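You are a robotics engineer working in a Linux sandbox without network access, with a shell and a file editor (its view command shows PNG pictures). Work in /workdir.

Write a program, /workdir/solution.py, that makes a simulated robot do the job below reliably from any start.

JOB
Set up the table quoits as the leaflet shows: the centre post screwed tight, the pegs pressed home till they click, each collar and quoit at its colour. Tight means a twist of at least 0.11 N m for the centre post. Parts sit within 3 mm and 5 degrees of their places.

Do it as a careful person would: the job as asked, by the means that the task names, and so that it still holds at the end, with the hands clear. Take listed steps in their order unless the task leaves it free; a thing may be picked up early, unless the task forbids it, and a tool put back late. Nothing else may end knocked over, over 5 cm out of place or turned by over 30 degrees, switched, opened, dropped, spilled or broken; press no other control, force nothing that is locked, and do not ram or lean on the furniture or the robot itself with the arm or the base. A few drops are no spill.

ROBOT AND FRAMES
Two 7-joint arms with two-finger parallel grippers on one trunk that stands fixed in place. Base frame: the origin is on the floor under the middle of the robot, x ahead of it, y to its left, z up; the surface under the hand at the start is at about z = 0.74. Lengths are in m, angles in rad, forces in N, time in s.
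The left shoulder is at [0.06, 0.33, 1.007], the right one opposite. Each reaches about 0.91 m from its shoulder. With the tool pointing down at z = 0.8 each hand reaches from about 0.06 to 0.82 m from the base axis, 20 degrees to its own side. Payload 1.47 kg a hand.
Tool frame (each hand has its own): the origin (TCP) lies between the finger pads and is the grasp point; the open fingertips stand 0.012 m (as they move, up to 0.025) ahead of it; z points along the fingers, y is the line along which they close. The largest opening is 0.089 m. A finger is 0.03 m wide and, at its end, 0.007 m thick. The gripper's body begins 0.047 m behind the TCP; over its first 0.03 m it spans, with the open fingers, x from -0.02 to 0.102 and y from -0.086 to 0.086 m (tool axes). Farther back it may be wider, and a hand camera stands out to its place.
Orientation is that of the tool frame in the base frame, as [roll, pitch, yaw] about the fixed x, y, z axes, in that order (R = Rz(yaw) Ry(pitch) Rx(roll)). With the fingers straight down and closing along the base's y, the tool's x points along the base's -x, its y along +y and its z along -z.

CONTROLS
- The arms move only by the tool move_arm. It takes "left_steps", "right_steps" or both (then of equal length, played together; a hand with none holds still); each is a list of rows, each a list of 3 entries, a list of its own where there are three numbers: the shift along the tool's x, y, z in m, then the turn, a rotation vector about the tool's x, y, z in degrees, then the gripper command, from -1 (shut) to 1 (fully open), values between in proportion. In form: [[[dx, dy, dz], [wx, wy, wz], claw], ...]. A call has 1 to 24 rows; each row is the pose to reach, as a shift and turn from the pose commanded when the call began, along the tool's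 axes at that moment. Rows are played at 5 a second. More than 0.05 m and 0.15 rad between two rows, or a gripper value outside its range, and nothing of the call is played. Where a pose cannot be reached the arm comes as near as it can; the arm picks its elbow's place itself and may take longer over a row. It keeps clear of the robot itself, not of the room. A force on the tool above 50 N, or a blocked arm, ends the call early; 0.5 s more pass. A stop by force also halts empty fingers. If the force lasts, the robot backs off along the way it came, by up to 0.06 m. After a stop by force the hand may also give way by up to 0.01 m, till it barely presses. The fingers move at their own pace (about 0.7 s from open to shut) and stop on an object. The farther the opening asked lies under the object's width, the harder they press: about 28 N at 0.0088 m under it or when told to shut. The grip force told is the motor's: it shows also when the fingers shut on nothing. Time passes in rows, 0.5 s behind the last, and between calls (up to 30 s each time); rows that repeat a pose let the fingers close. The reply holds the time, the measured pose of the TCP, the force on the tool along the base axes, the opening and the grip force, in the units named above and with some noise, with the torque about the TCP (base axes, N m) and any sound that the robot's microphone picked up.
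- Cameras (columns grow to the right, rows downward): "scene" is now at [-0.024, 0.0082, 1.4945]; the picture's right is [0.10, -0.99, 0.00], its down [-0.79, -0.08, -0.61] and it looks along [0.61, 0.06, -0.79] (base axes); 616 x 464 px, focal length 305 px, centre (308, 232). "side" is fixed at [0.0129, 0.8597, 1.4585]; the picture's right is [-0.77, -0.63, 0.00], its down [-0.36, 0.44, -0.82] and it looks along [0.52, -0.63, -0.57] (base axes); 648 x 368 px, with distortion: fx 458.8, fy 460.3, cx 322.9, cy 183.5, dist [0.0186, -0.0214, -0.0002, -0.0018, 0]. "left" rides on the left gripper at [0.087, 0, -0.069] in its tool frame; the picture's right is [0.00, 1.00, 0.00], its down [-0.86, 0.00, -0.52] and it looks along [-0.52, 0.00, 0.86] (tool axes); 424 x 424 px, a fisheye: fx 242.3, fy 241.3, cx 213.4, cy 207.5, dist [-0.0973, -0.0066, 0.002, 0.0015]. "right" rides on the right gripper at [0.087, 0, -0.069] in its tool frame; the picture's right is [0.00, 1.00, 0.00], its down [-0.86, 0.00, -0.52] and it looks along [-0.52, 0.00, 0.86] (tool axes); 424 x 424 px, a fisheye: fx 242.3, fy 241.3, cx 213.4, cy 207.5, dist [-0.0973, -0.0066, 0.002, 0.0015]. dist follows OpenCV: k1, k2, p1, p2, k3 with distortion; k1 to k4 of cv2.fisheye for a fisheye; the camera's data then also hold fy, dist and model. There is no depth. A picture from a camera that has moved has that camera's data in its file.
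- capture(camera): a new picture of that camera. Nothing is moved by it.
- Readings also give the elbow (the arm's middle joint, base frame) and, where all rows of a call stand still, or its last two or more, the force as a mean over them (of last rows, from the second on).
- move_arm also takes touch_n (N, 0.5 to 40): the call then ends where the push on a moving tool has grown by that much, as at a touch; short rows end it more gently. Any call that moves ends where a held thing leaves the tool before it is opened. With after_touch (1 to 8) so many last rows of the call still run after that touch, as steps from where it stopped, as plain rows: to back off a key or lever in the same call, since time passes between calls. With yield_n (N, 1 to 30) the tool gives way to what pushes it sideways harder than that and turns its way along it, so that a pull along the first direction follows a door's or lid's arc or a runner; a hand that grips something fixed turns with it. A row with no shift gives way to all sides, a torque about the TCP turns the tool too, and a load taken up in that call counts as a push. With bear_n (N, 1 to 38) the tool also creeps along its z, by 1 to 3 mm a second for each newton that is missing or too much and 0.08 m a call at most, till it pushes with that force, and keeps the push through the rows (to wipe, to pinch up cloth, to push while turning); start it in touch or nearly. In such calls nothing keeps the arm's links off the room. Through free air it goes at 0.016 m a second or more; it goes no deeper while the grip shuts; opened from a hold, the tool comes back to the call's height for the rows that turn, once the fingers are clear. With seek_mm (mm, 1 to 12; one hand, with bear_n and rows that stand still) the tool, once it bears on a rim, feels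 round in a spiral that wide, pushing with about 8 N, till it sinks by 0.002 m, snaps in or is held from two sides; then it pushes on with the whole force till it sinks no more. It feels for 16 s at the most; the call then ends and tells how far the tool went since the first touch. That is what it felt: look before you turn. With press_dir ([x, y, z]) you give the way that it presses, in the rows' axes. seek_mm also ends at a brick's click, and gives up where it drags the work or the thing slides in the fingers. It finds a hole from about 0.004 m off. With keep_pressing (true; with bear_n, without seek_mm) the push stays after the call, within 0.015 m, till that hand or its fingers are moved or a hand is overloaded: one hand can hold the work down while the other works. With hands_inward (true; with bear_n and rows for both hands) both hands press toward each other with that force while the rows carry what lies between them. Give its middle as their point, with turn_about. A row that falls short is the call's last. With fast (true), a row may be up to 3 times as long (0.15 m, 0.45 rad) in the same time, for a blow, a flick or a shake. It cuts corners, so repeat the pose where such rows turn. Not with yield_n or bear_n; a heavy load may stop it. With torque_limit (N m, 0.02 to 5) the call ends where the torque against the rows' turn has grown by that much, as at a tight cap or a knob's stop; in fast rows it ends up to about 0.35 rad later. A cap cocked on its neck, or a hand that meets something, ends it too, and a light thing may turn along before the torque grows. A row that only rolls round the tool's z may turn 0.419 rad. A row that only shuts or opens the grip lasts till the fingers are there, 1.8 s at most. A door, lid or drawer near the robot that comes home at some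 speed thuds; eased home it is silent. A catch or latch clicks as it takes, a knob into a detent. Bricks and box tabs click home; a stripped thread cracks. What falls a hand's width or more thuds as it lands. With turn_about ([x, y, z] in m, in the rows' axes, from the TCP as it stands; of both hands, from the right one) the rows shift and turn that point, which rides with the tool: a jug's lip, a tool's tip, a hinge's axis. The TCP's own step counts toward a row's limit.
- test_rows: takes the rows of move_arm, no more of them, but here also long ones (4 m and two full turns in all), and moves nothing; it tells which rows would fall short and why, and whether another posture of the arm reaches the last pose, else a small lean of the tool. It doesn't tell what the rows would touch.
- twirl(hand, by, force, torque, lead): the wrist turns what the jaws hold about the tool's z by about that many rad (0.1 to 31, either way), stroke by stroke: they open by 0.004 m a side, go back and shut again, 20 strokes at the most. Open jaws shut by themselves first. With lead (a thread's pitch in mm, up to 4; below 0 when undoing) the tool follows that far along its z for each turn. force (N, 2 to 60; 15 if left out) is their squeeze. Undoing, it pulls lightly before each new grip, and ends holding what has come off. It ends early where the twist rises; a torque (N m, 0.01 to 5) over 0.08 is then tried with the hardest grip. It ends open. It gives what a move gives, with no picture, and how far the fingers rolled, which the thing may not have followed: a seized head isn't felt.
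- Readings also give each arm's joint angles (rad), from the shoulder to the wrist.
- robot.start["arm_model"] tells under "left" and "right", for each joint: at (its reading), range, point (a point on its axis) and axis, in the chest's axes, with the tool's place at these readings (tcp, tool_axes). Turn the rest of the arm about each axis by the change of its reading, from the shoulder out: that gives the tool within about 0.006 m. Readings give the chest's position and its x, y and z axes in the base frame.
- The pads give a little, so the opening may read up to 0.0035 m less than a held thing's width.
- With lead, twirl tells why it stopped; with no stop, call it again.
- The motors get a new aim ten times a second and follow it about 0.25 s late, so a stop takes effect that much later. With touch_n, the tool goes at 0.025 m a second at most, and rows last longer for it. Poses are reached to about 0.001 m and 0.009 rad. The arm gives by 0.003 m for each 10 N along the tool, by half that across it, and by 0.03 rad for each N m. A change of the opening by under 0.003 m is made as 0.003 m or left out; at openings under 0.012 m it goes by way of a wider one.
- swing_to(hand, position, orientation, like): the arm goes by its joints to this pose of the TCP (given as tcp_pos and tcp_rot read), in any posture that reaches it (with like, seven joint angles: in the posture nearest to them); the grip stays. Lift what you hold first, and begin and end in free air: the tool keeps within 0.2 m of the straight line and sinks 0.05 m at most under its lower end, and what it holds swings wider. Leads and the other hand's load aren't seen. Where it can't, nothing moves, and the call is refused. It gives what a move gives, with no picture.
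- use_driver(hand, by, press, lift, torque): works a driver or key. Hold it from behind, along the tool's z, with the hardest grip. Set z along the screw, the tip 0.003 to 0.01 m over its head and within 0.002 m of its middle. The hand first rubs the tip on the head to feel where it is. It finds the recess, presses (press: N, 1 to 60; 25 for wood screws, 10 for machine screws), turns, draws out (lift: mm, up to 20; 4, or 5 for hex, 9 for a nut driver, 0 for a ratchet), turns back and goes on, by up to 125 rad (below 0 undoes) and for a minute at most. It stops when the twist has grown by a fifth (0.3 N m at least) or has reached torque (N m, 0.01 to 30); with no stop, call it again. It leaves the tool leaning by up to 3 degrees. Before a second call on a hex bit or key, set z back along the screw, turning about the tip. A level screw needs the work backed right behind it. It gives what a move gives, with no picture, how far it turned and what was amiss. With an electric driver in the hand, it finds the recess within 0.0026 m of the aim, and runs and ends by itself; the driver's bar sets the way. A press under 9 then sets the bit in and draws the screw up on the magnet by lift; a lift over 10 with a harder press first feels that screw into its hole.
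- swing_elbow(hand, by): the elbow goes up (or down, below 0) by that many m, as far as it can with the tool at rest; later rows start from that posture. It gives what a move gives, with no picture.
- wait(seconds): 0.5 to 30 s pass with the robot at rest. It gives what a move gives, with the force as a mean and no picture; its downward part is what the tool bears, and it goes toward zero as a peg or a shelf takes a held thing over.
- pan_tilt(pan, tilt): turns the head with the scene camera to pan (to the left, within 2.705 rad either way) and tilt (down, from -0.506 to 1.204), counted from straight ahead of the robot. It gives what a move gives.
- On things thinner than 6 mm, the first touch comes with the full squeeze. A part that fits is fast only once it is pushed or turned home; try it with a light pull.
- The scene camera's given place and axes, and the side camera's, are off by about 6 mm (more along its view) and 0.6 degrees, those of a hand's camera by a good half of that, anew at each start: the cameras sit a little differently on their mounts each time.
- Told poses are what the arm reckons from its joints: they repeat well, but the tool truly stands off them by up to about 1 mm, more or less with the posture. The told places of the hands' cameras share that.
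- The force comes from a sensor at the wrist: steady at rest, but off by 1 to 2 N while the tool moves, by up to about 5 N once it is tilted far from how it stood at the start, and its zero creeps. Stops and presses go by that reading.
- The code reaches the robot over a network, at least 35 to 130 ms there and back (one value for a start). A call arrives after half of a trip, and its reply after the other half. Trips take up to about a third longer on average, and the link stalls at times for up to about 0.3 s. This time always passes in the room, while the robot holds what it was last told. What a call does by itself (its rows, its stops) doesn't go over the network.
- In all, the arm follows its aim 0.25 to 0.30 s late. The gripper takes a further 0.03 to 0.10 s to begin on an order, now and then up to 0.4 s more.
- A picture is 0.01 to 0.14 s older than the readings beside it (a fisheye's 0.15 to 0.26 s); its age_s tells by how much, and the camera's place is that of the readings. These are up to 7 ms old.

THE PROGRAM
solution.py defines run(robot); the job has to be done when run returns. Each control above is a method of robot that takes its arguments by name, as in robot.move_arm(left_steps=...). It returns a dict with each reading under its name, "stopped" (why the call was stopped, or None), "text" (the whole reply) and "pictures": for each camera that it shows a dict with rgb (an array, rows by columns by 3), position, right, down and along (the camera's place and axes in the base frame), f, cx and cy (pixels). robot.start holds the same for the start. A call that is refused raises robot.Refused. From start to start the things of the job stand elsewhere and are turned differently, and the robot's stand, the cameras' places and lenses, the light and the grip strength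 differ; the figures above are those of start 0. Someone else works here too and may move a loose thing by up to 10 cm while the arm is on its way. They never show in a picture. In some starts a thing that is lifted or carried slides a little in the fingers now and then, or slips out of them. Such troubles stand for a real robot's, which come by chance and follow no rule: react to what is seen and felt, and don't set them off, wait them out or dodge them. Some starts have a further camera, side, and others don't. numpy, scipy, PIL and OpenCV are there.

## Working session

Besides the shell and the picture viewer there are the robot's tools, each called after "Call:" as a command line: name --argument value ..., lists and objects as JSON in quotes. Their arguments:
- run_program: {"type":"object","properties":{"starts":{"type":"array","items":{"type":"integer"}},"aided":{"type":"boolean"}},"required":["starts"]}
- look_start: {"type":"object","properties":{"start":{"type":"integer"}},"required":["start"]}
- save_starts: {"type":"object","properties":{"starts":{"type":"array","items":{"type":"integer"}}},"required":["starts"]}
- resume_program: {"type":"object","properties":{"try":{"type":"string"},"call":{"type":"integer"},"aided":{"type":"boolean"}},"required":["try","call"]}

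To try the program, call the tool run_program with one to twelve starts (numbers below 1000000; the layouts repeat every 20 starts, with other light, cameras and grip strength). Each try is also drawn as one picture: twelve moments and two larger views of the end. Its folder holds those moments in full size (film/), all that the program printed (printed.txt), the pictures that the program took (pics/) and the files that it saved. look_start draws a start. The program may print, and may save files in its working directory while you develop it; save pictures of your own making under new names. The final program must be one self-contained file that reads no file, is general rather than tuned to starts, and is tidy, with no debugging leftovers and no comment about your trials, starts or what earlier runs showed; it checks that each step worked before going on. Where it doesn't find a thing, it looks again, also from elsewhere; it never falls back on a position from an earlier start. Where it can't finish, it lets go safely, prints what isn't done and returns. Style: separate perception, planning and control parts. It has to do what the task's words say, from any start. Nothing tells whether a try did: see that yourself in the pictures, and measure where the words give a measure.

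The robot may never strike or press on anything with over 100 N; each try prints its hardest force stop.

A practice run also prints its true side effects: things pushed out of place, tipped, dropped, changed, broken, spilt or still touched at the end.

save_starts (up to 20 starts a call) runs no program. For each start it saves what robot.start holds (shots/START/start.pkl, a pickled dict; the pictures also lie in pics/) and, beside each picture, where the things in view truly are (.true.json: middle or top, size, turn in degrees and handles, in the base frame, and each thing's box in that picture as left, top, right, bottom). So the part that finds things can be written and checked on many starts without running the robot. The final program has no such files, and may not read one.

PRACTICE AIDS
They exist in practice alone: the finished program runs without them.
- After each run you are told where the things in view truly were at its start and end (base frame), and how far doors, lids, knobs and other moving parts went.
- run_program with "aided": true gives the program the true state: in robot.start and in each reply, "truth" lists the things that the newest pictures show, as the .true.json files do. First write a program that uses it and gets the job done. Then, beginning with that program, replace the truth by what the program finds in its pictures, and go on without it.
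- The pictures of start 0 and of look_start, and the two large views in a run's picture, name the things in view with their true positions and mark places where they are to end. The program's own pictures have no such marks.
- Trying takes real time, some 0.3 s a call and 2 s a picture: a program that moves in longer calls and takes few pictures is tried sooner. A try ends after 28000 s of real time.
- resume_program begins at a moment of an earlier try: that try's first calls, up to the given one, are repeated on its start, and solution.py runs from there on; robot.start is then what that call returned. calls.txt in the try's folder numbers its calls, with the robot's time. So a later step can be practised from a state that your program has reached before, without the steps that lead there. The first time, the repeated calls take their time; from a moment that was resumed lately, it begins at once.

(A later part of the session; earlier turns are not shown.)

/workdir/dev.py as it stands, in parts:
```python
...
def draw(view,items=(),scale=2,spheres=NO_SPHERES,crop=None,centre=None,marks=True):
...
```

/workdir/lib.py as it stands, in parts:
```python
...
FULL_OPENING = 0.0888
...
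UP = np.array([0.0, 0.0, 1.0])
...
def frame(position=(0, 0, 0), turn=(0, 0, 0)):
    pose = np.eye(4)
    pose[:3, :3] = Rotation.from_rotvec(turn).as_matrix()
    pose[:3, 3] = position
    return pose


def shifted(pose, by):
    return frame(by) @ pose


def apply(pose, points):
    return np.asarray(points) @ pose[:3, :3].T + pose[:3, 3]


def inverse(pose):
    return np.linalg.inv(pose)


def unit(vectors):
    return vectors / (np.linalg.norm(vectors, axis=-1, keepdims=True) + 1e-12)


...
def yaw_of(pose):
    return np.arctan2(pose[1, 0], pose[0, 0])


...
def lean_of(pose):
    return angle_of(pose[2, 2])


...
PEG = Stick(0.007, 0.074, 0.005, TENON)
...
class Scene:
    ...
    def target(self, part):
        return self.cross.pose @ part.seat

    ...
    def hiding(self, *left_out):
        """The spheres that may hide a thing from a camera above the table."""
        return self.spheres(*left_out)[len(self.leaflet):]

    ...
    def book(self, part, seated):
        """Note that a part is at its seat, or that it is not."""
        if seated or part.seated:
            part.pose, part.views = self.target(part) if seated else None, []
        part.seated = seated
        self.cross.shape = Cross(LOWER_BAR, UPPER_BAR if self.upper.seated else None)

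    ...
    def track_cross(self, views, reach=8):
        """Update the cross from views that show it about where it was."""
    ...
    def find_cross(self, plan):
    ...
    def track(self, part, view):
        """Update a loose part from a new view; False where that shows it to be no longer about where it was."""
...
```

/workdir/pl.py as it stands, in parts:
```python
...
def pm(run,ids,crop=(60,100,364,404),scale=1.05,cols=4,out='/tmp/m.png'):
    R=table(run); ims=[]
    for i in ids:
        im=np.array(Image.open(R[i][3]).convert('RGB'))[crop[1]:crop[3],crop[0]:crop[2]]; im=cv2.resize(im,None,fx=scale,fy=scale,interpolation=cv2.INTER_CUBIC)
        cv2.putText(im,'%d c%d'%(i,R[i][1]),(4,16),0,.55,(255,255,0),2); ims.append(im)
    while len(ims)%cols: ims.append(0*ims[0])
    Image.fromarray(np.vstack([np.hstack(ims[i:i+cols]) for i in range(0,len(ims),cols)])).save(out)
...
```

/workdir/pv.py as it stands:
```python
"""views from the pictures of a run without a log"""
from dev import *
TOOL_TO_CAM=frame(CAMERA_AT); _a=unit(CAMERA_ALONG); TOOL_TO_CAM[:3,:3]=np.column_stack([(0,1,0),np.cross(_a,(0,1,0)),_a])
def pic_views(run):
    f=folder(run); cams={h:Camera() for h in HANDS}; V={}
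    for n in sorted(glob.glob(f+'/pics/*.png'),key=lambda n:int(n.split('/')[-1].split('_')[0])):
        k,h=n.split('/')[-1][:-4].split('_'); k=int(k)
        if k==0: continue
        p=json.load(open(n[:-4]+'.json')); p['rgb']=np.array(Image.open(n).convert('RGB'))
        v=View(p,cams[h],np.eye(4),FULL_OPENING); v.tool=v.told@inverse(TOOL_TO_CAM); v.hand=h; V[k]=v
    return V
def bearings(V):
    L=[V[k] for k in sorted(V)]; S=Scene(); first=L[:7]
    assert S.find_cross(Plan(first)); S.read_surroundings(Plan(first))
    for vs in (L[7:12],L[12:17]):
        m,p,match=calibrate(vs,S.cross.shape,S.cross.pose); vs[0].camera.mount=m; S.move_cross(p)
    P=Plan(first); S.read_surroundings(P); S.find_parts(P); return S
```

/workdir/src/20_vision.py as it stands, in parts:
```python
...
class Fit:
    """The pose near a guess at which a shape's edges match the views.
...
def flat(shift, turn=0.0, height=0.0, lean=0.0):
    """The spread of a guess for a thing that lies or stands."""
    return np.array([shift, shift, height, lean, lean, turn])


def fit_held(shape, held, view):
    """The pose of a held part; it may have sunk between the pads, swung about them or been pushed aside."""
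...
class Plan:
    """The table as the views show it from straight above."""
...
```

View /tmp/m.png

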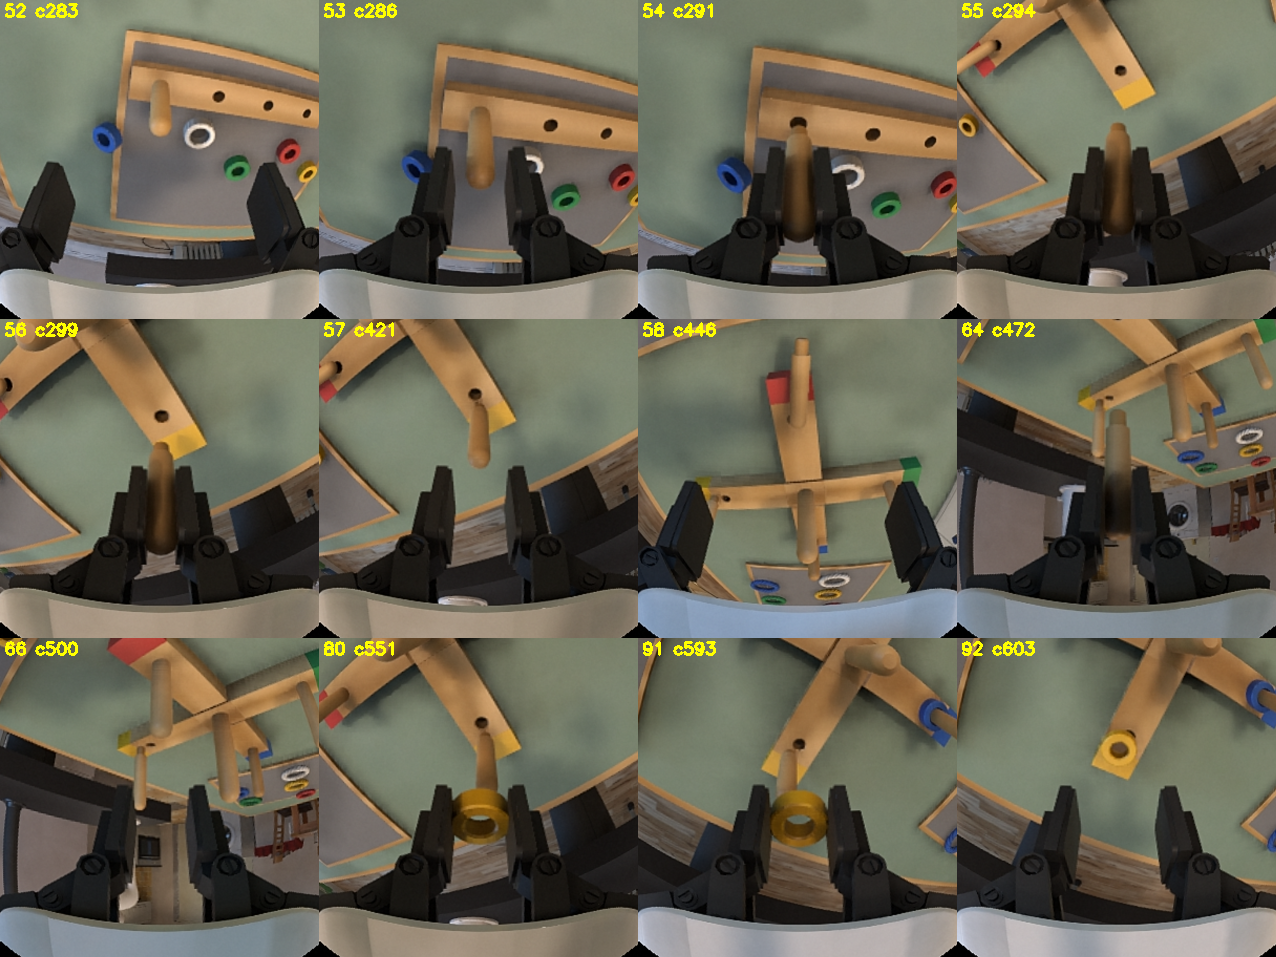

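```bash
cd /workdir; sed -n '/^class Edges/,/^class Plan/p' src/20_vision.py; cat > /tmp/r175.py <<'EOF'
import sys; sys.path.insert(0,'/workdir')
from pl import *
V=pic_views('061_175'); S=bearings(V); L=[V[k] for k in sorted(V)]
for p in S.parts[:4]: S.book(p,True)
S.find_cross(Plan(L[33:40])); print('cross',ps(S.cross.pose))
peg=S.pegs[2]; S.pegs[3].pose=None
peg.pose=frame((0.645,0.415,0.788)); peg.views=[]
for i in (52,53):
    L[i].opening=(FULL_OPENING,0.026)[i-52]; print(S.track(peg,L[i]),ps(peg.pose))
held=inverse(shifted(L[54].tool,-0.02*UP))@peg.pose; axis=unit(held[:3,2]*(1,0,1)); across=np.array([0,1.,0]); held[:3,:3]=np.column_stack([np.cross(across,axis),across,axis]); held[1,3]=0
print('held',held[:3,3])
for i in (54,55,56):
    v=L[i]; v.opening=0.0135
    pose=fit_held(PEG,v.tool@held,v); held=inverse(v.tool)@pose; peg.pose=pose
    print(i,'held',held[:3,3],'axis',held[:3,2],'foot',apply(pose,(0,0,-PEG.height/2)),'tool',v.tool[:3,3],round(np.degrees(yaw_of(v.tool))))
    if i>54: print('   ',S.track_cross([v]),ps(S.cross.pose),'seat',S.target(peg)[:3,3])
v=L[57]; v.opening=0.026; S.book(peg,True); print(S.track_cross([v]),ps(S.cross.pose),'seat',S.target(peg)[:3,3],'tool',v.tool[:3,3])
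fit=Fit(PEG,S.target(peg),[v],flat(0.002,0,0.005,0.05),S.hiding(peg,S.cross,S.upper),7); print('fit',fit.match,fit.expected,(fit.pose-S.target(peg))[:3,3],np.degrees(lean_of(fit.pose)))
Image.fromarray(np.hstack([draw(L[56],[(S.cross.shape,S.cross.pose)],3,crop=90,centre=S.target(peg)[:3,3]),draw(v,[(PEG,fit.pose)],3,crop=90,centre=S.target(peg)[:3,3])])).save('/tmp/m.png')
EOF
python3 /tmp/r175.py
```

```text
class Edges:
    """Where one view shows a shape's edges, sought within reach pixels of where they are expected."""

    def __init__(self, view, shape, pose, reach, spheres):
        self.view = view
        groups = shape.edges(apply(inverse(pose), view.pose[:3, 3]))
        colours = np.concatenate([[group[0]] * len(group[1]) for group in groups])
        points, tangents, outward = (np.vstack([group[i] for group in groups]) for i in (1, 2, 3))
        seen = view.sees(apply(pose, points), spheres)
        self.expected = int(seen.sum())
        colours, points, tangents, outward = colours[seen], points[seen], tangents[seen], outward[seen]
        pixels = view.project(apply(pose, points))
        normals = unit(view.project(apply(pose, points + 1e-4 * tangents)) - pixels) @ np.array([[0, 1], [-1, 0]])
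        away = view.project(apply(pose, points + 1e-4 * unit(outward))) - pixels
        normals *= np.sign((away * normals).sum(1, keepdims=True))
        offsets, found = self._search(colours, pixels, normals, reach) if self.expected else (np.zeros(0), seen[seen])
        self.points, self.normals = points[found], normals[found]
        self.targets = (pixels + offsets[:, None] * normals)[found]

    def _search(self, colours, pixels, normals, reach):
        steps = np.arange(-reach - 4, reach + 4.01, 0.5)
        lines = pixels[:, None] + steps[:, None] * normals[:, None]
        profile = np.zeros(lines.shape[:2], np.float32)
        for colour in set(colours):
            score = self.view.score("white edge" if colour == "white" else colour)
            profile[colours == colour] = sample(score, lines[colours == colour])
        fall = cv2.filter2D(profile, -1, np.array([[1, 1, 1, 1, 0.5, 0, -0.5, -1, -1, -1, -1]]) / 4.5)
        rgb = sample(self.view.rgb, lines)
        # Gloss hides the colour of round wood, so there any sharp change counts too.
        change = cv2.filter2D(np.log(rgb + 0.1), -1, np.array([[1, 1, 1, 0, -1, -1, -1]]) / 3)
        change = np.minimum(np.linalg.norm(change, axis=2), 0.4) * (colours == "round wood")[:, None]
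        strength = (0.7 * fall + 1.5 * change) * (abs(steps) <= reach)
        best = np.clip(np.argmax(strength * (1 - 0.3 * (steps / reach) ** 2), axis=1), 8, len(steps) - 9)
        rows = np.arange(len(best))
        window = rgb[rows[:, None], best[:, None] + np.arange(-5, 6)]
        # The edge of a painted part is where its colour ends, however dark its side is.
        window = window / (window.sum(2, keepdims=True) + 0.15) ** (0.7 * np.isin(colours, PAINTS))[:, None, None]
        contrast = window[:, :2].mean(1) - window[:, -2:].mean(1)
        slope = np.maximum(((window[:, :-2] - window[:, 2:]) * contrast[:, None]).sum(2), 0) ** 3 + 1e-15
        return steps[best] + slope @ np.arange(-2, 2.01, 0.5) / slope.sum(1), strength[rows, best] > 0.21

    def errors(self, pose, camera=None):
        return ((self.view.project(apply(pose, self.points), camera) - self.targets) * self.normals).sum(1)


def solve(errors, start, spread, scale):
    """Robust least squares of pixel errors; each unknown is held to zero within its spread."""
    x, spread = np.array(start, float), np.asarray(spread, float)
    for _ in range(4):
        now = errors(x)
        jacobian = np.column_stack([(errors(x + step) - now) / 1e-6 for step in 1e-6 * np.eye(len(x))]) * spread
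        weights = 1 / (1 + (now / scale) ** 2) ** 2
        normal = (jacobian.T * weights) @ jacobian + np.eye(len(x))
        x -= spread * np.linalg.solve(normal, (jacobian.T * weights) @ now + x / spread)
    return x


class Fit:
    """The pose near a guess at which a shape's edges match the views.

    spread tells how far the guess may be off along and about its own axes.
    A seventh unknown takes up the blur that makes a thing look fatter or thinner.
    match is the share of the edge points in sight that the views confirm;
    merit is less where it took much blur, as with a thing of another thickness.
    """

    def __init__(self, shape, guess, views, spread, spheres=NO_SPHERES, reach=8):
        x = np.zeros(7)
        spread = np.r_[np.maximum(spread, 1e-6), 0.2]

        def pose(x):
            return guess @ frame(x[:3], x[3:6])

        def errors(x):
            return np.concatenate([e.errors(pose(x)) for e in edges]) + x[6]

        for width in (reach, 0.7 * reach, 0.45 * reach, 2.5, 2):
            width = max(2, round(width))
            edges = [Edges(view, shape, pose(x), width, spheres) for view in views]
            x = solve(errors, x, spread, 0.6 * width)
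        self.pose, self.views = pose(x), views
        self.confirmed = int((abs(errors(x)) < 1.3).sum())
        self.expected = sum(e.expected for e in edges)
        self.match = self.confirmed / max(self.expected, 25)
        self.merit = self.match - 0.25 * abs(x[6])


def colour_share(ring, pose, views, spheres):
    """How much of the top of a ring at some pose has its colour in the views."""
    colour, _, points = ring.stencil[0]
    points = apply(pose, np.column_stack([points, np.full(len(points), ring.height / 2 - 0.002)]))
    colour = "grey" if colour == "white" else colour
    scores = [sample(view.score(colour), view.project(points)[None])[0, view.sees(points, spheres)] for view in views]
    return sum(score.sum() for score in scores) / max(sum(len(score) for score in scores), 1)


def relief(shape, pose, views, spheres):
    """How much a fallen part differs from what shows beside it, on the flank and in the view where it does least."""
    ends = (shape.tenon - shape.height / 2 + 0.006, shape.height / 2 - 0.006)
    axis = apply(pose, grid([0], [0], np.linspace(*ends, 15)))
    least = 1.0
    for view in views:
        seen = axis[view.sees(axis, spheres)]
        if len(seen) >= 5:
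            across = shape.width * unit(np.cross(pose[:3, 2], seen - view.pose[:3, 3]))
            lines = seen[:, None] + np.linspace(-0.75, 0.75, 13)[:, None] * across[:, None]
            profile = np.median(np.log(sample(view.rgb, view.project(lines)) + 0.1), axis=0)
            contrast = np.linalg.norm(profile - max(profile[4:9], key=sum), axis=1)
            least = min(least, contrast[:4].max(), contrast[9:].max())
    return least


def flat(shift, turn=0.0, height=0.0, lean=0.0):
    """The spread of a guess for a thing that lies or stands."""
    return np.array([shift, shift, height, lean, lean, turn])


def fit_held(shape, held, view):
    """The pose of a held part; it may have sunk between the pads, swung about them or been pushed aside."""
    swing = 0.01 if isinstance(shape, Stick) else 0.06
    steady = Fit(shape, held, [view], (0.0007, 0.0002, 0.0005, 0.003, 0.01, 0.003), reach=3)
    slid = Fit(shape, held, [view], (0.0007, 0.0002, 0.004, 0.003, swing, 0.003), reach=14)
    sunk = held[2, 3] - slid.pose[2, 3]
    fits = [slid] if sunk > -0.0015 and slid.match > max(0.55, steady.match + (0.02 if sunk > 0.002 else 0.15)) else []
    if steady.match < 0.2:
        aside = Fit(shape, held, [view], (0.005, 0.0002, 0.0005, 0.003, 0.01, 0.003), reach=18)
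        fits += [aside] if aside.match > 0.65 else []
    return max(fits, key=lambda fit: fit.merit).pose if fits else held


def calibrate(views, shape, guess):
    """Find how a camera sits on its mount from views of one level thing; gives the thing's pose and the match."""
    camera = views[0].camera
    start = camera.mount
    spread = np.r_[[0.003] * 3, [0.007] * 3, 0.02, 0.02, 0.1, [0.0003] * 3 * len(views)]

    def pose(x):
        return guess @ frame((x[6], x[7], 0), (0, 0, x[8]))

    def errors(x):
        mount = start @ frame(x[:3], x[3:6])
        return np.concatenate([e.errors(pose(x), shifted(e.view.told @ mount, slip))
                               for e, slip in zip(edges, x[9:].reshape(-1, 3))])

    x = np.zeros(len(spread))
    own = [Fit(shape, guess, [view], flat(0.01, 0.05, 0.004, 0.01), reach=14).pose for view in views]
    for reach, scale in ((3, 30.0), (3, 3.0), (3, 1.0)):
        edges = [Edges(view, shape, near, reach, NO_SPHERES) for view, near in zip(views, own)]
        x = solve(errors, x, spread, scale)
    match = (abs(errors(x)) < 1.2).sum() / max(sum(e.expected for e in edges), 1)
    return start @ frame(x[:3], x[3:6]), pose(x), match


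class Plan:
cross [0.6071 0.0027 0.75  ] yaw -1.1 lean 0.0
True [0.6466 0.4156 0.7879] yaw -0.0 lean 0.1
True [0.6463 0.4153 0.7881] yaw 0.0 lean 0.1
held [0.0021 0.     0.0195]
54 held [0.0021 0.     0.0195] axis [-0.0022  0.     -1.    ] foot [0.6464 0.4151 0.7711] tool [0.6443 0.4147 0.8277] 10
55 held [0.0021 0.0001 0.0234] axis [-0.0013 -0.     -1.    ] foot [0.519  0.0052 0.8552] tool [0.517  0.0064 0.9156] -31
    True [0.6071 0.0019 0.75  ] yaw -1.5 lean 0.0 seat [0.5172 0.0043 0.785 ]
56 held [0.0021 0.0001 0.0234] axis [-0.0013 -0.     -1.    ] foot [0.5152 0.0054 0.794 ] tool [0.5131 0.0067 0.8544] -32
    True [0.6069 0.0015 0.75  ] yaw -1.5 lean 0.0 seat [0.5169 0.0039 0.785 ]
True [0.607  0.0019 0.75  ] yaw -1.5 lean 0.0 seat [0.5171 0.0042 0.785 ] tool [0.5073 0.0056 0.8831]
fit 0.5376344086021505 93 [-0.0014 -0.0004  0.0022] 6.7788331884614355
```

View /tmp/m.png

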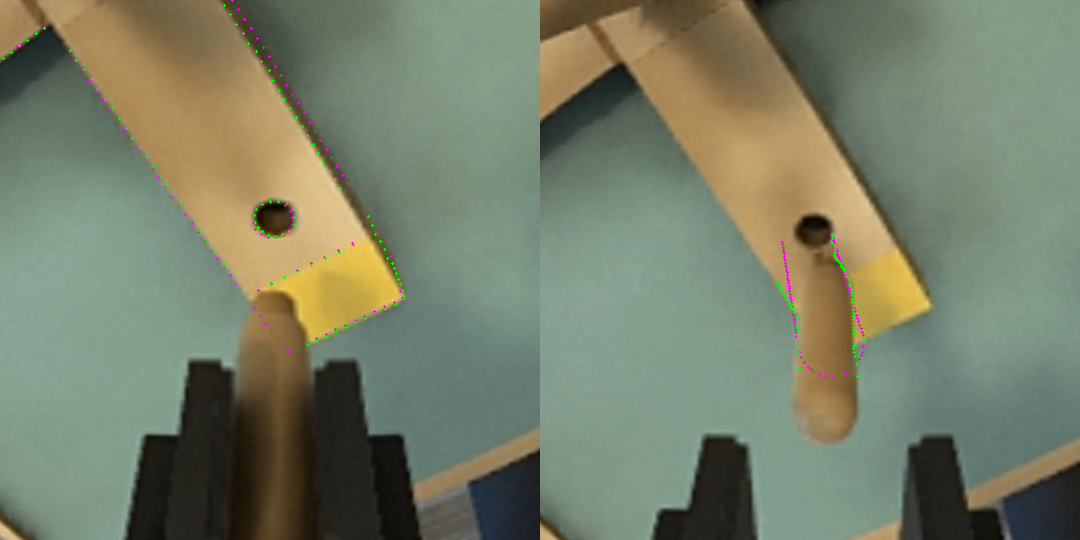

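```bash
cd /workdir; python3 - <<'EOF'
from pl import *
pm('061_175',[42,43,44,48,49,50,54,55,56],crop=(152,190,272,350),scale=2.4,cols=3)
EOF
cat probe_show.py; sed -n 1,88p debug.py
```

```text
def run(robot):
    s = robot.start
    print('|'.join(l for l in s['text'].split('\n') if not l.startswith(('right', 'chest', 'head', 'left joints', 'left_elbow')))[:700])


# ---- dev wrapper (not in the final file) ----
import pickle as _pickle, time as _time, traceback as _tb
np.set_printoptions(precision=4, suppress=True, linewidth=220)
_LOG = []; _TR = []; _STATE = {}
def _ps(T): return 'None' if T is None else '%s y%.1f l%.1f' % (T[:3, 3], np.degrees(yaw_of(T)), np.degrees(lean_of(T)))
def tr(*a):
    _TR.append('%d t%.0f ' % (len(_LOG), _STATE.get('t', 0)) + ' '.join(str(x) for x in a))
    if _STATE.get('echo'): print(_TR[-1])
def _true(name, pose):
    T = _STATE.get('truth') or []
    key = {'lower bar': 'lower cross', 'upper bar': 'upper cross'}.get(name, 'peg' if name.startswith('peg') else name)
    c = [t for t in T if key in t['name']]
    if not c or pose is None: return ''
    t = min(c, key=lambda t: np.linalg.norm(np.array(t['centre']) - pose[:3, 3]))
    e = (pose[:3, 3] - t['centre']) * 1000 + (0, 0, 7 * (name == 'lower bar'))
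    if np.linalg.norm(e) > 30: return '| -'
    return '| err %s y%s T%s' % (np.round(e, 1), t['yaw'], t['tilt'])
def _slide(r):
    T = r['truth']['things'] if isinstance(r['truth'], dict) else r['truth']
    for h, arm in _STATE['job'].arms.items():
        if arm.part is None: _STATE.pop('in' + h, None); continue
        P = frame(r[h + '_tcp_pos']); P[:3, :3] = Rotation.from_euler('xyz', r[h + '_tcp_rot']).as_matrix()
        key = {'upper bar': 'upper cross'}.get(arm.part.name, 'peg' if arm.part.shape is PEG else arm.part.name)
        c = [t for t in T if key in t['name'] and np.linalg.norm(np.array(t['centre']) - (P @ inverse(arm.on_part))[:3, 3]) < 0.025]
        if not c: continue
        t = min(c, key=lambda t: np.linalg.norm(np.array(t['centre']) - P[:3, 3]))
        e = (apply(inverse(P), t['centre']) - inverse(arm.on_part)[:3, 3]) * 1000
        now = np.r_[e, t['tilt'] - np.degrees(lean_of(P @ inverse(arm.on_part)))]
        if 'in' + h not in _STATE or abs(now - _STATE['in' + h]).max() > 1.6:
            tr('  INHAND' if 'in' + h not in _STATE else '  SLIDE', arm.part.name, np.round(now, 1), 'F', r[h + '_force']); _STATE['in' + h] = now
class _Rec:
    def __init__(s, robot): s._r = robot; s.start = robot.start; s.Refused = robot.Refused
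    def __getattr__(s, name):
        def f(**k):
            try: r = getattr(s._r, name)(**k)
            except s.Refused as e:
                _LOG.append((name, k, str(e))); raise
            q = dict(r); q['pictures'] = {c: {a: b for a, b in p.items() if a != 'rgb'} for c, p in r.get('pictures', {}).items()}
            _LOG.append((name, k, q))
            if 't' in r: _STATE['t'] = r['t']
            if name == 'capture' and 'truth' in r:
                new = r['truth']['things'] if isinstance(r['truth'], dict) else r['truth']
                _STATE['truth'] = new + [t for t in _STATE.get('truth', []) if not any(u['name'] == t['name'] and (t['name'] != 'peg' or np.linalg.norm(np.subtract(u['centre'], t['centre'])) < 0.01) for u in new)][:24]
            ex = [l[:110] for l in r['text'].split('\n') if not l.startswith(('t:', 'left_', 'right_', 'chest', 'head', 'left joints', 'right joints', 'taken'))]
            if name == 'move_arm' and 'truth' in r and 'job' in _STATE: _slide(r)
            if name == 'swing_to': tr('     . swing', k['hand'], r[k['hand'] + '_joint angles'], ex or '')
            if name == 'wait': tr('     . wait', r['left_force'], r['left_torque'], r['right_force'], ex or '')
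            if name == 'move_arm':
                h = 'left' if 'left_steps' in k else 'right'
                opts = {a: b for a, b in k.items() if not a.endswith('steps') and a != 'press_dir'}
                F = np.array(r[h + '_force'])
                if ex or opts or np.linalg.norm(F) > 2.5 or len(k[h + '_steps']) in (1, 3):
                    tr('     .', h[0], opts or '', r[h + '_tcp_pos'], 'F', r[h + '_force'], 'Tz', r[h + '_torque'][2], 'w', r[h + '_gripper_width'], ex or '')
            return r
        return f
def _wrap(owner, name, after=None, before=None):
    f = getattr(owner, name) if owner else globals()[name]
    def g(*a, **k):
        if before: before(*a, **k)
        t = _time.process_time(); r = f(*a, **k)
        _STATE['dt'] = _time.process_time() - t
        if after: after(r, *a, **k)
        return r
    setattr(owner, name, g) if owner else globals().__setitem__(name, g)
_Fit0 = Fit.__init__
def _fit(self, *a, **k):
    _Fit0(self, *a, **k); _STATE['fit'] = self; _STATE['fits'] = _STATE.get('fits', [])[-3:] + [self]
Fit.__init__ = _fit
def _m(): f = _STATE['fit']; return 'm%.2f/%d' % (f.match, f.expected)
_wrap(Scene, 'track_cross', lambda r, s, *a, **k: tr('  cross', r, _ps(s.cross.pose), _m(), _true('lower bar', s.cross.pose)))
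_wrap(Scene, 'track', lambda r, s, p, v: tr('  track', p.name, r, _ps(p.pose), _m(), len(p.views), _true(p.name, p.pose)))
_wrap(Scene, 'find_parts', lambda r, s, plan, **k: [tr('  found', p.name, _ps(p.pose), _true(p.name, p.pose)) for p in s.loose()] + [tr('  dt %.1f' % _STATE['dt'])])
_wrap(Scene, 'read_surroundings', lambda r, s, plan: tr('  leaflet', s.leaflet[:, :3].min(0, initial=9), s.leaflet[:, :3].max(0, initial=-9), 'trays %.3f' % (s.trays.sum() * Plan.cell ** 2)))
_wrap(Scene, 'check_seat', lambda r, s, p, v, *a: (_STATE['was'] or p.seated) and tr('  seated', p.name, p.seated, len(v), np.round((_STATE['fit'].pose - s.target(p))[:3, 3] * 1000, 1), 'l%.1f' % np.degrees(lean_of(_STATE['fit'].pose)), _m(), _true(p.name, _STATE['fit'].pose)), lambda s, p, *a: _STATE.update(was=p.seated))
_wrap(None, 'calibrate', lambda r, v, *a: tr('  calib', len(v), np.round(r[0][:3, 3] * 1000, 1), np.round(Rotation.from_matrix(r[0][:3, :3]).as_rotvec() * 1000, 1), _ps(r[1]), '%.2f' % r[2], _true('lower bar', r[1])))
_wrap(None, 'transfer', lambda g, s, p, *a, **k: tr('  transfer', p.name, g and (g.hand, np.round(coordinates(p.pose @ g.on_part, 0), 3), round(g.opening, 3), round(g.cost, 2)), 'dt %.1f' % _STATE['dt']))
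def _d(arm, f):
    d = inverse(arm.pose) @ f.pose @ arm.on_part
    c = (inverse(arm.pose) @ f.pose)[:3, 3] - inverse(arm.on_part)[:3, 3]
    return '%s r%.1f m%.2f/%d' % (np.round(c * 1000, 1), np.degrees(Rotation.from_matrix(d[:3, :3]).as_rotvec()[1]), f.match, f.expected)
def _held(r, s, arm, v):
    fits = _STATE['fits']; d = (arm.held_pose - _STATE['hp'])[:3, 3] * 1000
    tr('  held' if abs(d).max() < 1e-3 else '  ADOPTED', arm.part.name, np.round(d, 1), ' '.join('%.2f' % f.match for f in fits), '/%d' % fits[0].expected, 'true', np.round(_STATE.get('in' + arm.hand, []), 1), 'at', np.round(arm.coordinates, 2))
_wrap(Handler, 'check_grip', _held, lambda s, arm, v: _STATE.update(hp=arm.held_pose, fits=[]))
for _n in ('fetch', 'put_down', 'survey', 'relay', 'screw_post', 'press', 'tighten', 'press_home', 'inspect', 'look_for_cross', 'drag'):
    _wrap(Job, _n, None, (lambda n: lambda s, *a, **k: tr(n.upper(), *[x.name for x in a if isinstance(x, Part)]))(_n))
```

View /tmp/m.png

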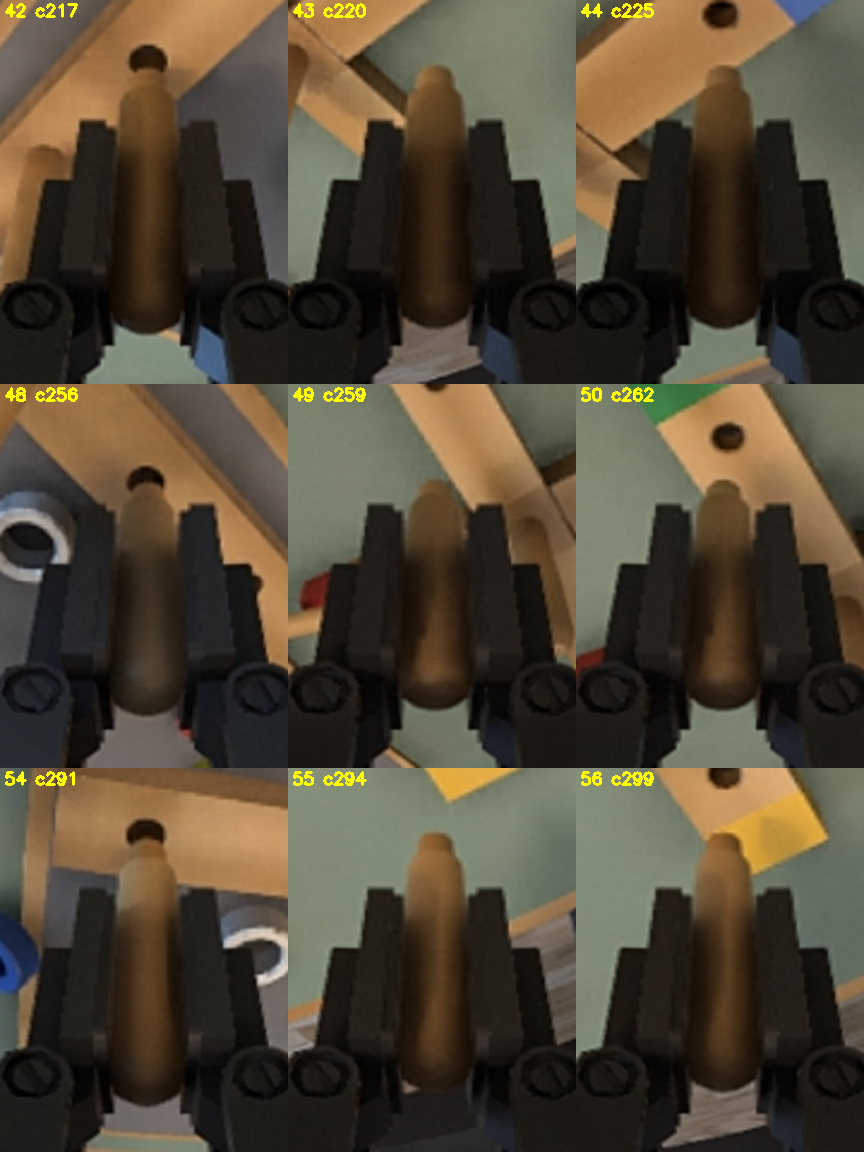

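```bash
cd /workdir; wc -l src/*.py; cat build.sh; cat src/00_head.py; cat src/10_shapes.py
```

```text
   149 src/00_head.py
   184 src/10_shapes.py
   373 src/20_vision.py
   312 src/30_scene.py
   396 src/40_plan.py
   226 src/50_control.py
   252 src/55_skills.py
   299 src/60_job.py
  2191 total
#!/bin/bash
# ./build.sh lib | dev | final
cd /workdir; cat src/[0-9]*.py > lib.py; cat lib.py debug.py > dbg.py
[ "$1" = dev ] && cp dbg.py solution.py; [ "$1" = final ] && cp lib.py solution.py
python3 -c "import lib, dbg"
"""Set up the table quoits: cross, centre post, pegs, collars, quoits.

The file has four parts: perception (pictures to poses), planning (poses to
grips and routes), control (grips and routes to robot calls) and the job.
Poses are 4 x 4 matrices in the base frame; units are m, rad and N.
"""
import collections
import contextlib
import itertools

import cv2
import numpy as np
from scipy.spatial.transform import Rotation

# ----------------------------------------------------------------------------
# The kit, the leaflet and the robot
# ----------------------------------------------------------------------------

TABLE = 0.74
TRAY = TABLE + 0.008
RACK = TRAY + 0.015
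DECK = TABLE + 0.02                # top face of the cross
TENON = 0.012
HOLE_PITCH = 0.09
TIGHT = 0.11

# The leaflet's view from above, in the frame of the cross: x to green, y to red.
SEATS = {"blue": (0.0, -HOLE_PITCH), "green": (HOLE_PITCH, 0.0), "yellow": (-HOLE_PITCH, 0.0),
         "red": (0.0, HOLE_PITCH), "white": (0.0, 0.0)}

HANDS = ("left", "right")
SHOULDER = {"left": np.array([0.06, 0.33, 1.007]), "right": np.array([0.06, -0.33, 1.007])}
FULL_OPENING = 0.0888
CAMERA_AT = np.array([0.087, 0.0, -0.069])
CAMERA_ALONG = np.array([-0.517, 0.0, 0.856])
CAMERA_TILT = 0.543                # at this tilt of the tool its camera looks straight down
UP = np.array([0.0, 0.0, 1.0])


class Setback(Exception):
    """A step did not work; the text says what was seen or felt."""


def frame(position=(0, 0, 0), turn=(0, 0, 0)):
    pose = np.eye(4)
    pose[:3, :3] = Rotation.from_rotvec(turn).as_matrix()
    pose[:3, 3] = position
    return pose


def shifted(pose, by):
    return frame(by) @ pose


def apply(pose, points):
    return np.asarray(points) @ pose[:3, :3].T + pose[:3, 3]


def inverse(pose):
    return np.linalg.inv(pose)


def unit(vectors):
    return vectors / (np.linalg.norm(vectors, axis=-1, keepdims=True) + 1e-12)


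def wrap(angle):
    return (angle + np.pi) % (2 * np.pi) - np.pi


def ramp(value, zero, one):
    return np.clip((value - zero) / (one - zero), 0, 1)


def yaw_of(pose):
    return np.arctan2(pose[1, 0], pose[0, 0])


def angle_of(cosine):
    return np.arccos(np.clip(cosine, -1, 1))


def lean_of(pose):
    return angle_of(pose[2, 2])


def turn_between(a, b):
    """The shortest rotation vector that takes the direction a to b."""
    axis = np.cross(a, b)
    return unit(axis) * np.arctan2(np.linalg.norm(axis), np.dot(a, b))


def distance(a, b):
    return np.linalg.norm(a[:3, 3] - b[:3, 3])


def circle(radius, z=0.0, count=24):
    angle = np.linspace(0, 2 * np.pi, count, endpoint=False)
    return np.column_stack([radius * np.cos(angle), radius * np.sin(angle), np.full(count, z)])


def grid(*axes):
    return np.array(list(itertools.product(*axes)), float)


def balls(centres, radius):
    return np.column_stack([centres, np.full(len(centres), radius)])


def carried(pose, spheres):
    return np.column_stack([apply(pose, spheres[:, :3]), spheres[:, 3]])


def around(spheres, position, radius):
    return spheres[np.linalg.norm(spheres[:, :2] - position[:2], axis=1) < radius]


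NO_SPHERES = np.zeros((0, 4))
ON_SIDE = frame(turn=(0, -np.pi / 2, 0))       # a round part that has fallen over, with its foot toward +x


def is_on_side(pose):
    return lean_of(pose) > 1.0


def fingertip(opening):
    """How far the fingertips stand ahead of the TCP; they swing on 55 mm links."""
    return np.sqrt(0.055 ** 2 - (opening / 2 - 0.0095) ** 2) - 0.0303


def hand_boxes(opening):
    """The hand as boxes (lowest corner, highest corner) in the tool frame; the camera is last."""
    half, tip = opening / 2, fingertip(opening)
    finger = [(0.015, half, half + 0.007, tip - 0.011, tip),
              (0.015, half, half + 0.013, tip - 0.040, tip - 0.010),
              (0.018, half, half + 0.022, tip - 0.056, tip - 0.036),
              (0.016, min(half, 0.014), half + 0.015, -0.05, min(tip - 0.045, -0.03)),
              (0.008, half + 0.01, half + 0.035, tip - 0.066, tip - 0.044),
              (0.008, half + 0.02, min(half + 0.05, 0.086), tip - 0.095, tip - 0.058)]
    boxes = [[(-x, min(side * y0, side * y1), z0), (x, max(side * y0, side * y1), z1)]
             for x, y0, y1, z0, z1 in finger for side in (1, -1)]
    boxes += [[(-0.024, -0.05, -0.10), (0.033, 0.05, -0.047)],
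              [(-0.038, -0.05, -0.19), (0.038, 0.05, -0.10)],
              [(-0.056, -0.018, -0.124), (-0.024, 0.018, -0.081)],
              [(-0.07, -0.06, -0.30), (0.05, 0.06, -0.17)],
              [(0.036, -0.008, -0.13), (0.09, 0.008, -0.088)],
              [(0.078, -0.015, -0.102), (0.113, 0.015, -0.066)]]
    return np.array(boxes)


# ----------------------------------------------------------------------------
# Perception: the shapes of the parts
# ----------------------------------------------------------------------------
# A shape gives the edges that an eye at some place sees of it, as a list of
# (colour on the inner side, points, tangents, outward directions); spheres that
# fill it; and a stencil of (colour, weight, points) to find it by from above.

def outline(vertices, eye, spacing):
    """Points, tangents and outward directions on the outline of a convex solid."""
    axis = unit(np.clip(eye, vertices.min(0), vertices.max(0)) - eye)
    across = unit(np.cross(axis, (0.31, 0.57, 0.76)))
    rays = vertices - eye
    flat = rays @ np.column_stack([across, np.cross(axis, across)]) / np.maximum(rays @ axis, 1e-6)[:, None]
    corners = vertices[cv2.convexHull(flat.astype(np.float32), returnPoints=False).ravel()]
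    sides = np.roll(corners, -1, axis=0) - corners
    ends = np.cumsum(np.linalg.norm(sides, axis=1))
    along = np.arange(spacing / 2, ends[-1], spacing)
    which = np.searchsorted(ends, along)
    tangents = unit(sides[which])
    points = corners[which] + sides[which] - tangents * (ends[which] - along)[:, None]
    return points, tangents, points - vertices.mean(0)


def rim(colour, radius, centre, outward, count):
    spokes = circle(1.0, count=count)
    return colour, centre + radius * spokes, np.cross(UP, spokes), outward * spokes


def chosen(colour, edge, keep):
    return (colour, *(values[keep] for values in edge))


def turned_edges(edges, pose, eye):
    return [(colour, apply(pose, points), tangents @ pose[:3, :3].T, outward @ pose[:3, :3].T)
            for colour, points, tangents, outward in edges(apply(inverse(pose), eye))]


class Bar:
    """A cross bar about its middle, with the first colour at its +x end."""
    half = np.array([0.128, 0.018, 0.01])
    paint_from = 0.106
    width = 0.036
    height = 0.02
    yaws = np.radians(np.arange(0, 360, 4))

    def __init__(self, front, back, holes):
        self.ends = ((front, 1), (back, -1))
        self.holes = holes
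        self.spheres = balls(grid(np.linspace(-0.124, 0.124, 36), np.linspace(-0.014, 0.014, 5), [0.006]), 0.004)
        along = np.r_[-0.1:-0.025:0.008, 0.028:0.101:0.008]
        self.stencil = [("wood", 0.5, grid(along, (-0.012, 0, 0.012))),
                        ("wood", -0.4, grid(along, (-0.032, 0.032)))]
        self.stencil += [(colour, 0.25, grid(side * np.array([0.111, 0.117, 0.123]), (-0.012, 0, 0.012)))
                         for colour, side in self.ends]

    def edges(self, eye):
        edge = outline(grid(*zip(-self.half, self.half)), eye, 0.003)
        x = edge[0][:, 0]
        found = [chosen("wood", edge, (abs(x) > 0.026) & (abs(x) < self.paint_from - 0.004))]
        for colour, side in self.ends:
            found.append(chosen(colour, edge, side * x > self.paint_from + 0.003))
            line = grid([side * self.paint_from], np.linspace(-0.014, 0.014, 8), [self.half[2]])
            found.append((colour, line, np.tile((0, 1.0, 0), (8, 1)), np.tile((-side, 0, 0.0), (8, 1))))
        return found + [rim("light", radius, (x, 0, self.half[2]), -1, 16) for x, radius in self.holes]


class Cross:
    """Both bars joined, in the frame of the upper one."""
    height = Bar.height
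    yaws = Bar.yaws
    lower_in_upper = frame(turn=(0, 0, -np.pi / 2))

    def __init__(self, lower, upper):
        self.bars = [(lower, self.lower_in_upper)] + ([(upper, np.eye(4))] if upper else [])
        self.spheres = np.vstack([carried(pose, bar.spheres) for bar, pose in self.bars])
        self.stencil = [(colour, weight / len(self.bars), points @ pose[:2, :2].T)
                        for bar, pose in self.bars for colour, weight, points in bar.stencil]

    def edges(self, eye):
        return [edge for bar, pose in self.bars for edge in turned_edges(bar.edges, pose, eye)]


class Stick:
    """A peg or the post about its middle, with its tapered end at +z."""
    colour = "round wood"

    def __init__(self, radius, height, taper, tenon):
        self.width, self.height, self.tenon = 2 * radius, height, tenon
        top, foot = height / 2, -height / 2
        self.shoulder = foot + tenon
        self.shaft = np.vstack([circle(radius, foot + tenon), circle(radius, top - taper),
                                circle(radius - 0.001, top - 0.43 * taper), circle(radius - 0.0033, top)])
        self.tip = np.vstack([circle(0.0038, foot), circle(0.0048, foot + 0.0015), circle(0.0048, foot + tenon)])
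        self.spheres = balls(grid([0], [0], np.linspace(foot + radius, top - radius, 12)), radius)

    def edges(self, eye):
        """Those of the shaft; the tenon of an upright peg is mostly in a hole."""
        shaft = outline(self.shaft, eye, 0.0015)
        return [chosen(self.colour, shaft, (shaft[0][:, 2] > self.shoulder + 0.001) | (not self.tenon))]

    def fallen_edges(self, eye):
        tip = outline(self.tip, eye, 0.001)
        to_shoulder = (self.shoulder - eye[2]) / (tip[0][:, 2:] - eye[2] + 1e-9)
        clear = np.linalg.norm((eye + to_shoulder * (tip[0] - eye))[:, :2], axis=1) > self.width / 2 + 0.001
        return self.edges(eye) + [chosen(self.colour, tip, clear & (tip[0][:, 2] < self.shoulder - 0.001))]


class Collar:
    width = 0.0285
    height = 0.013
    tenon = 0.0
    yaws = (0.0,)

    def __init__(self, colour):
        self.colour = colour
        self.bore = 0.0095 if colour == "white" else 0.0076
        outer, top = self.width / 2, self.height / 2
        self.body = np.vstack([circle(radius, side * z, 36) for side in (1, -1)
                               for radius, z in ((outer, top - 0.0015), (outer - 0.0012, top))])
        self.spheres = balls(np.vstack([circle(0.0105, z, 12) for z in (-0.0025, 0.0025)]), 0.004)
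        self.stencil = [(colour, 1.0, circle(0.0115)[:, :2]), (colour, -1.0, circle(0.023)[:, :2])]

    def edges(self, eye):
        """In a grey tray the white one shows only its lit top."""
        top = np.array([0, 0, np.sign(eye[2]) * (self.height / 2 - 0.0005)])
        bore = rim("light", self.bore, top, -1, 24)
        if self.colour == "white":
            return [rim("white", self.width / 2 - 0.0002, top, 1, 48), bore]
        return [(self.colour, *outline(self.body, eye, 0.002)), bore]

    def fallen_edges(self, eye):
        """The bore shows only from well in front of a face."""
        body, bore = (self.colour, *outline(self.body, eye, 0.002)), self.edges(eye)[1]
        return [body, bore] if abs(unit(eye)[2]) > 0.4 else [body]


class Quoit:
    radius = 0.024
    rope = 0.0053
    width = 2 * (radius + rope)
    height = 0.011
    yaws = (0.0,)

    def __init__(self, colour):
        self.colour = colour
        self.spheres = balls(circle(self.radius, count=24), self.height / 2)
        self.stencil = [(colour, 1.0, circle(self.radius, count=48)[:, :2]),
                        (colour, -0.5, circle(0.012)[:, :2]), (colour, -0.5, circle(0.037, count=48)[:, :2])]

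    def edges(self, eye):
        core = circle(self.radius, count=60)
        tangents = unit(np.cross(UP, core))
        sideways = unit(np.cross(tangents, core - eye))
        return [(self.colour, core + side * self.rope * sideways, tangents, side * sideways) for side in (1, -1)]


class Fallen:
    """A stick or a collar on its side, in a level frame whose x points to its foot."""
    yaws = np.radians(np.arange(0, 180, 6))

    def __init__(self, upright):
        self.upright = upright
        self.width = self.height = upright.width
        self.spheres = carried(ON_SIDE, upright.spheres)
        along = np.linspace(-0.38, 0.38, 13) * upright.height
        back = grid(along, np.array([-0.25, 0, 0.25]) * self.width)
        flanks = np.array([-1, 1]) * self.width / 2
        ends = np.array([-1, 1]) * (upright.height / 2 + 0.007)
        # Wood on wood shows only as a bright ridge between two shadows.
        self.stencil = [(upright.colour, 0.5, back), (upright.colour, -0.3, grid(along, 1.7 * flanks)),
                        (upright.colour, -0.2, grid(ends, [0])),
                        ("light", 1.0, back), ("light", -1.0, grid(along, 1.2 * flanks))]

    def edges(self, eye):
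        return turned_edges(self.upright.fallen_edges, ON_SIDE, eye)


PEG_HOLES = [(HOLE_PITCH, 0.005), (-HOLE_PITCH, 0.005)]
LOWER_BAR = Bar("blue", "red", PEG_HOLES)
UPPER_BAR = Bar("green", "yellow", PEG_HOLES + [(0.0, 0.0036)])
POST = Stick(0.009, 0.084, 0.009, 0.0)
PEG = Stick(0.007, 0.074, 0.005, TENON)
```

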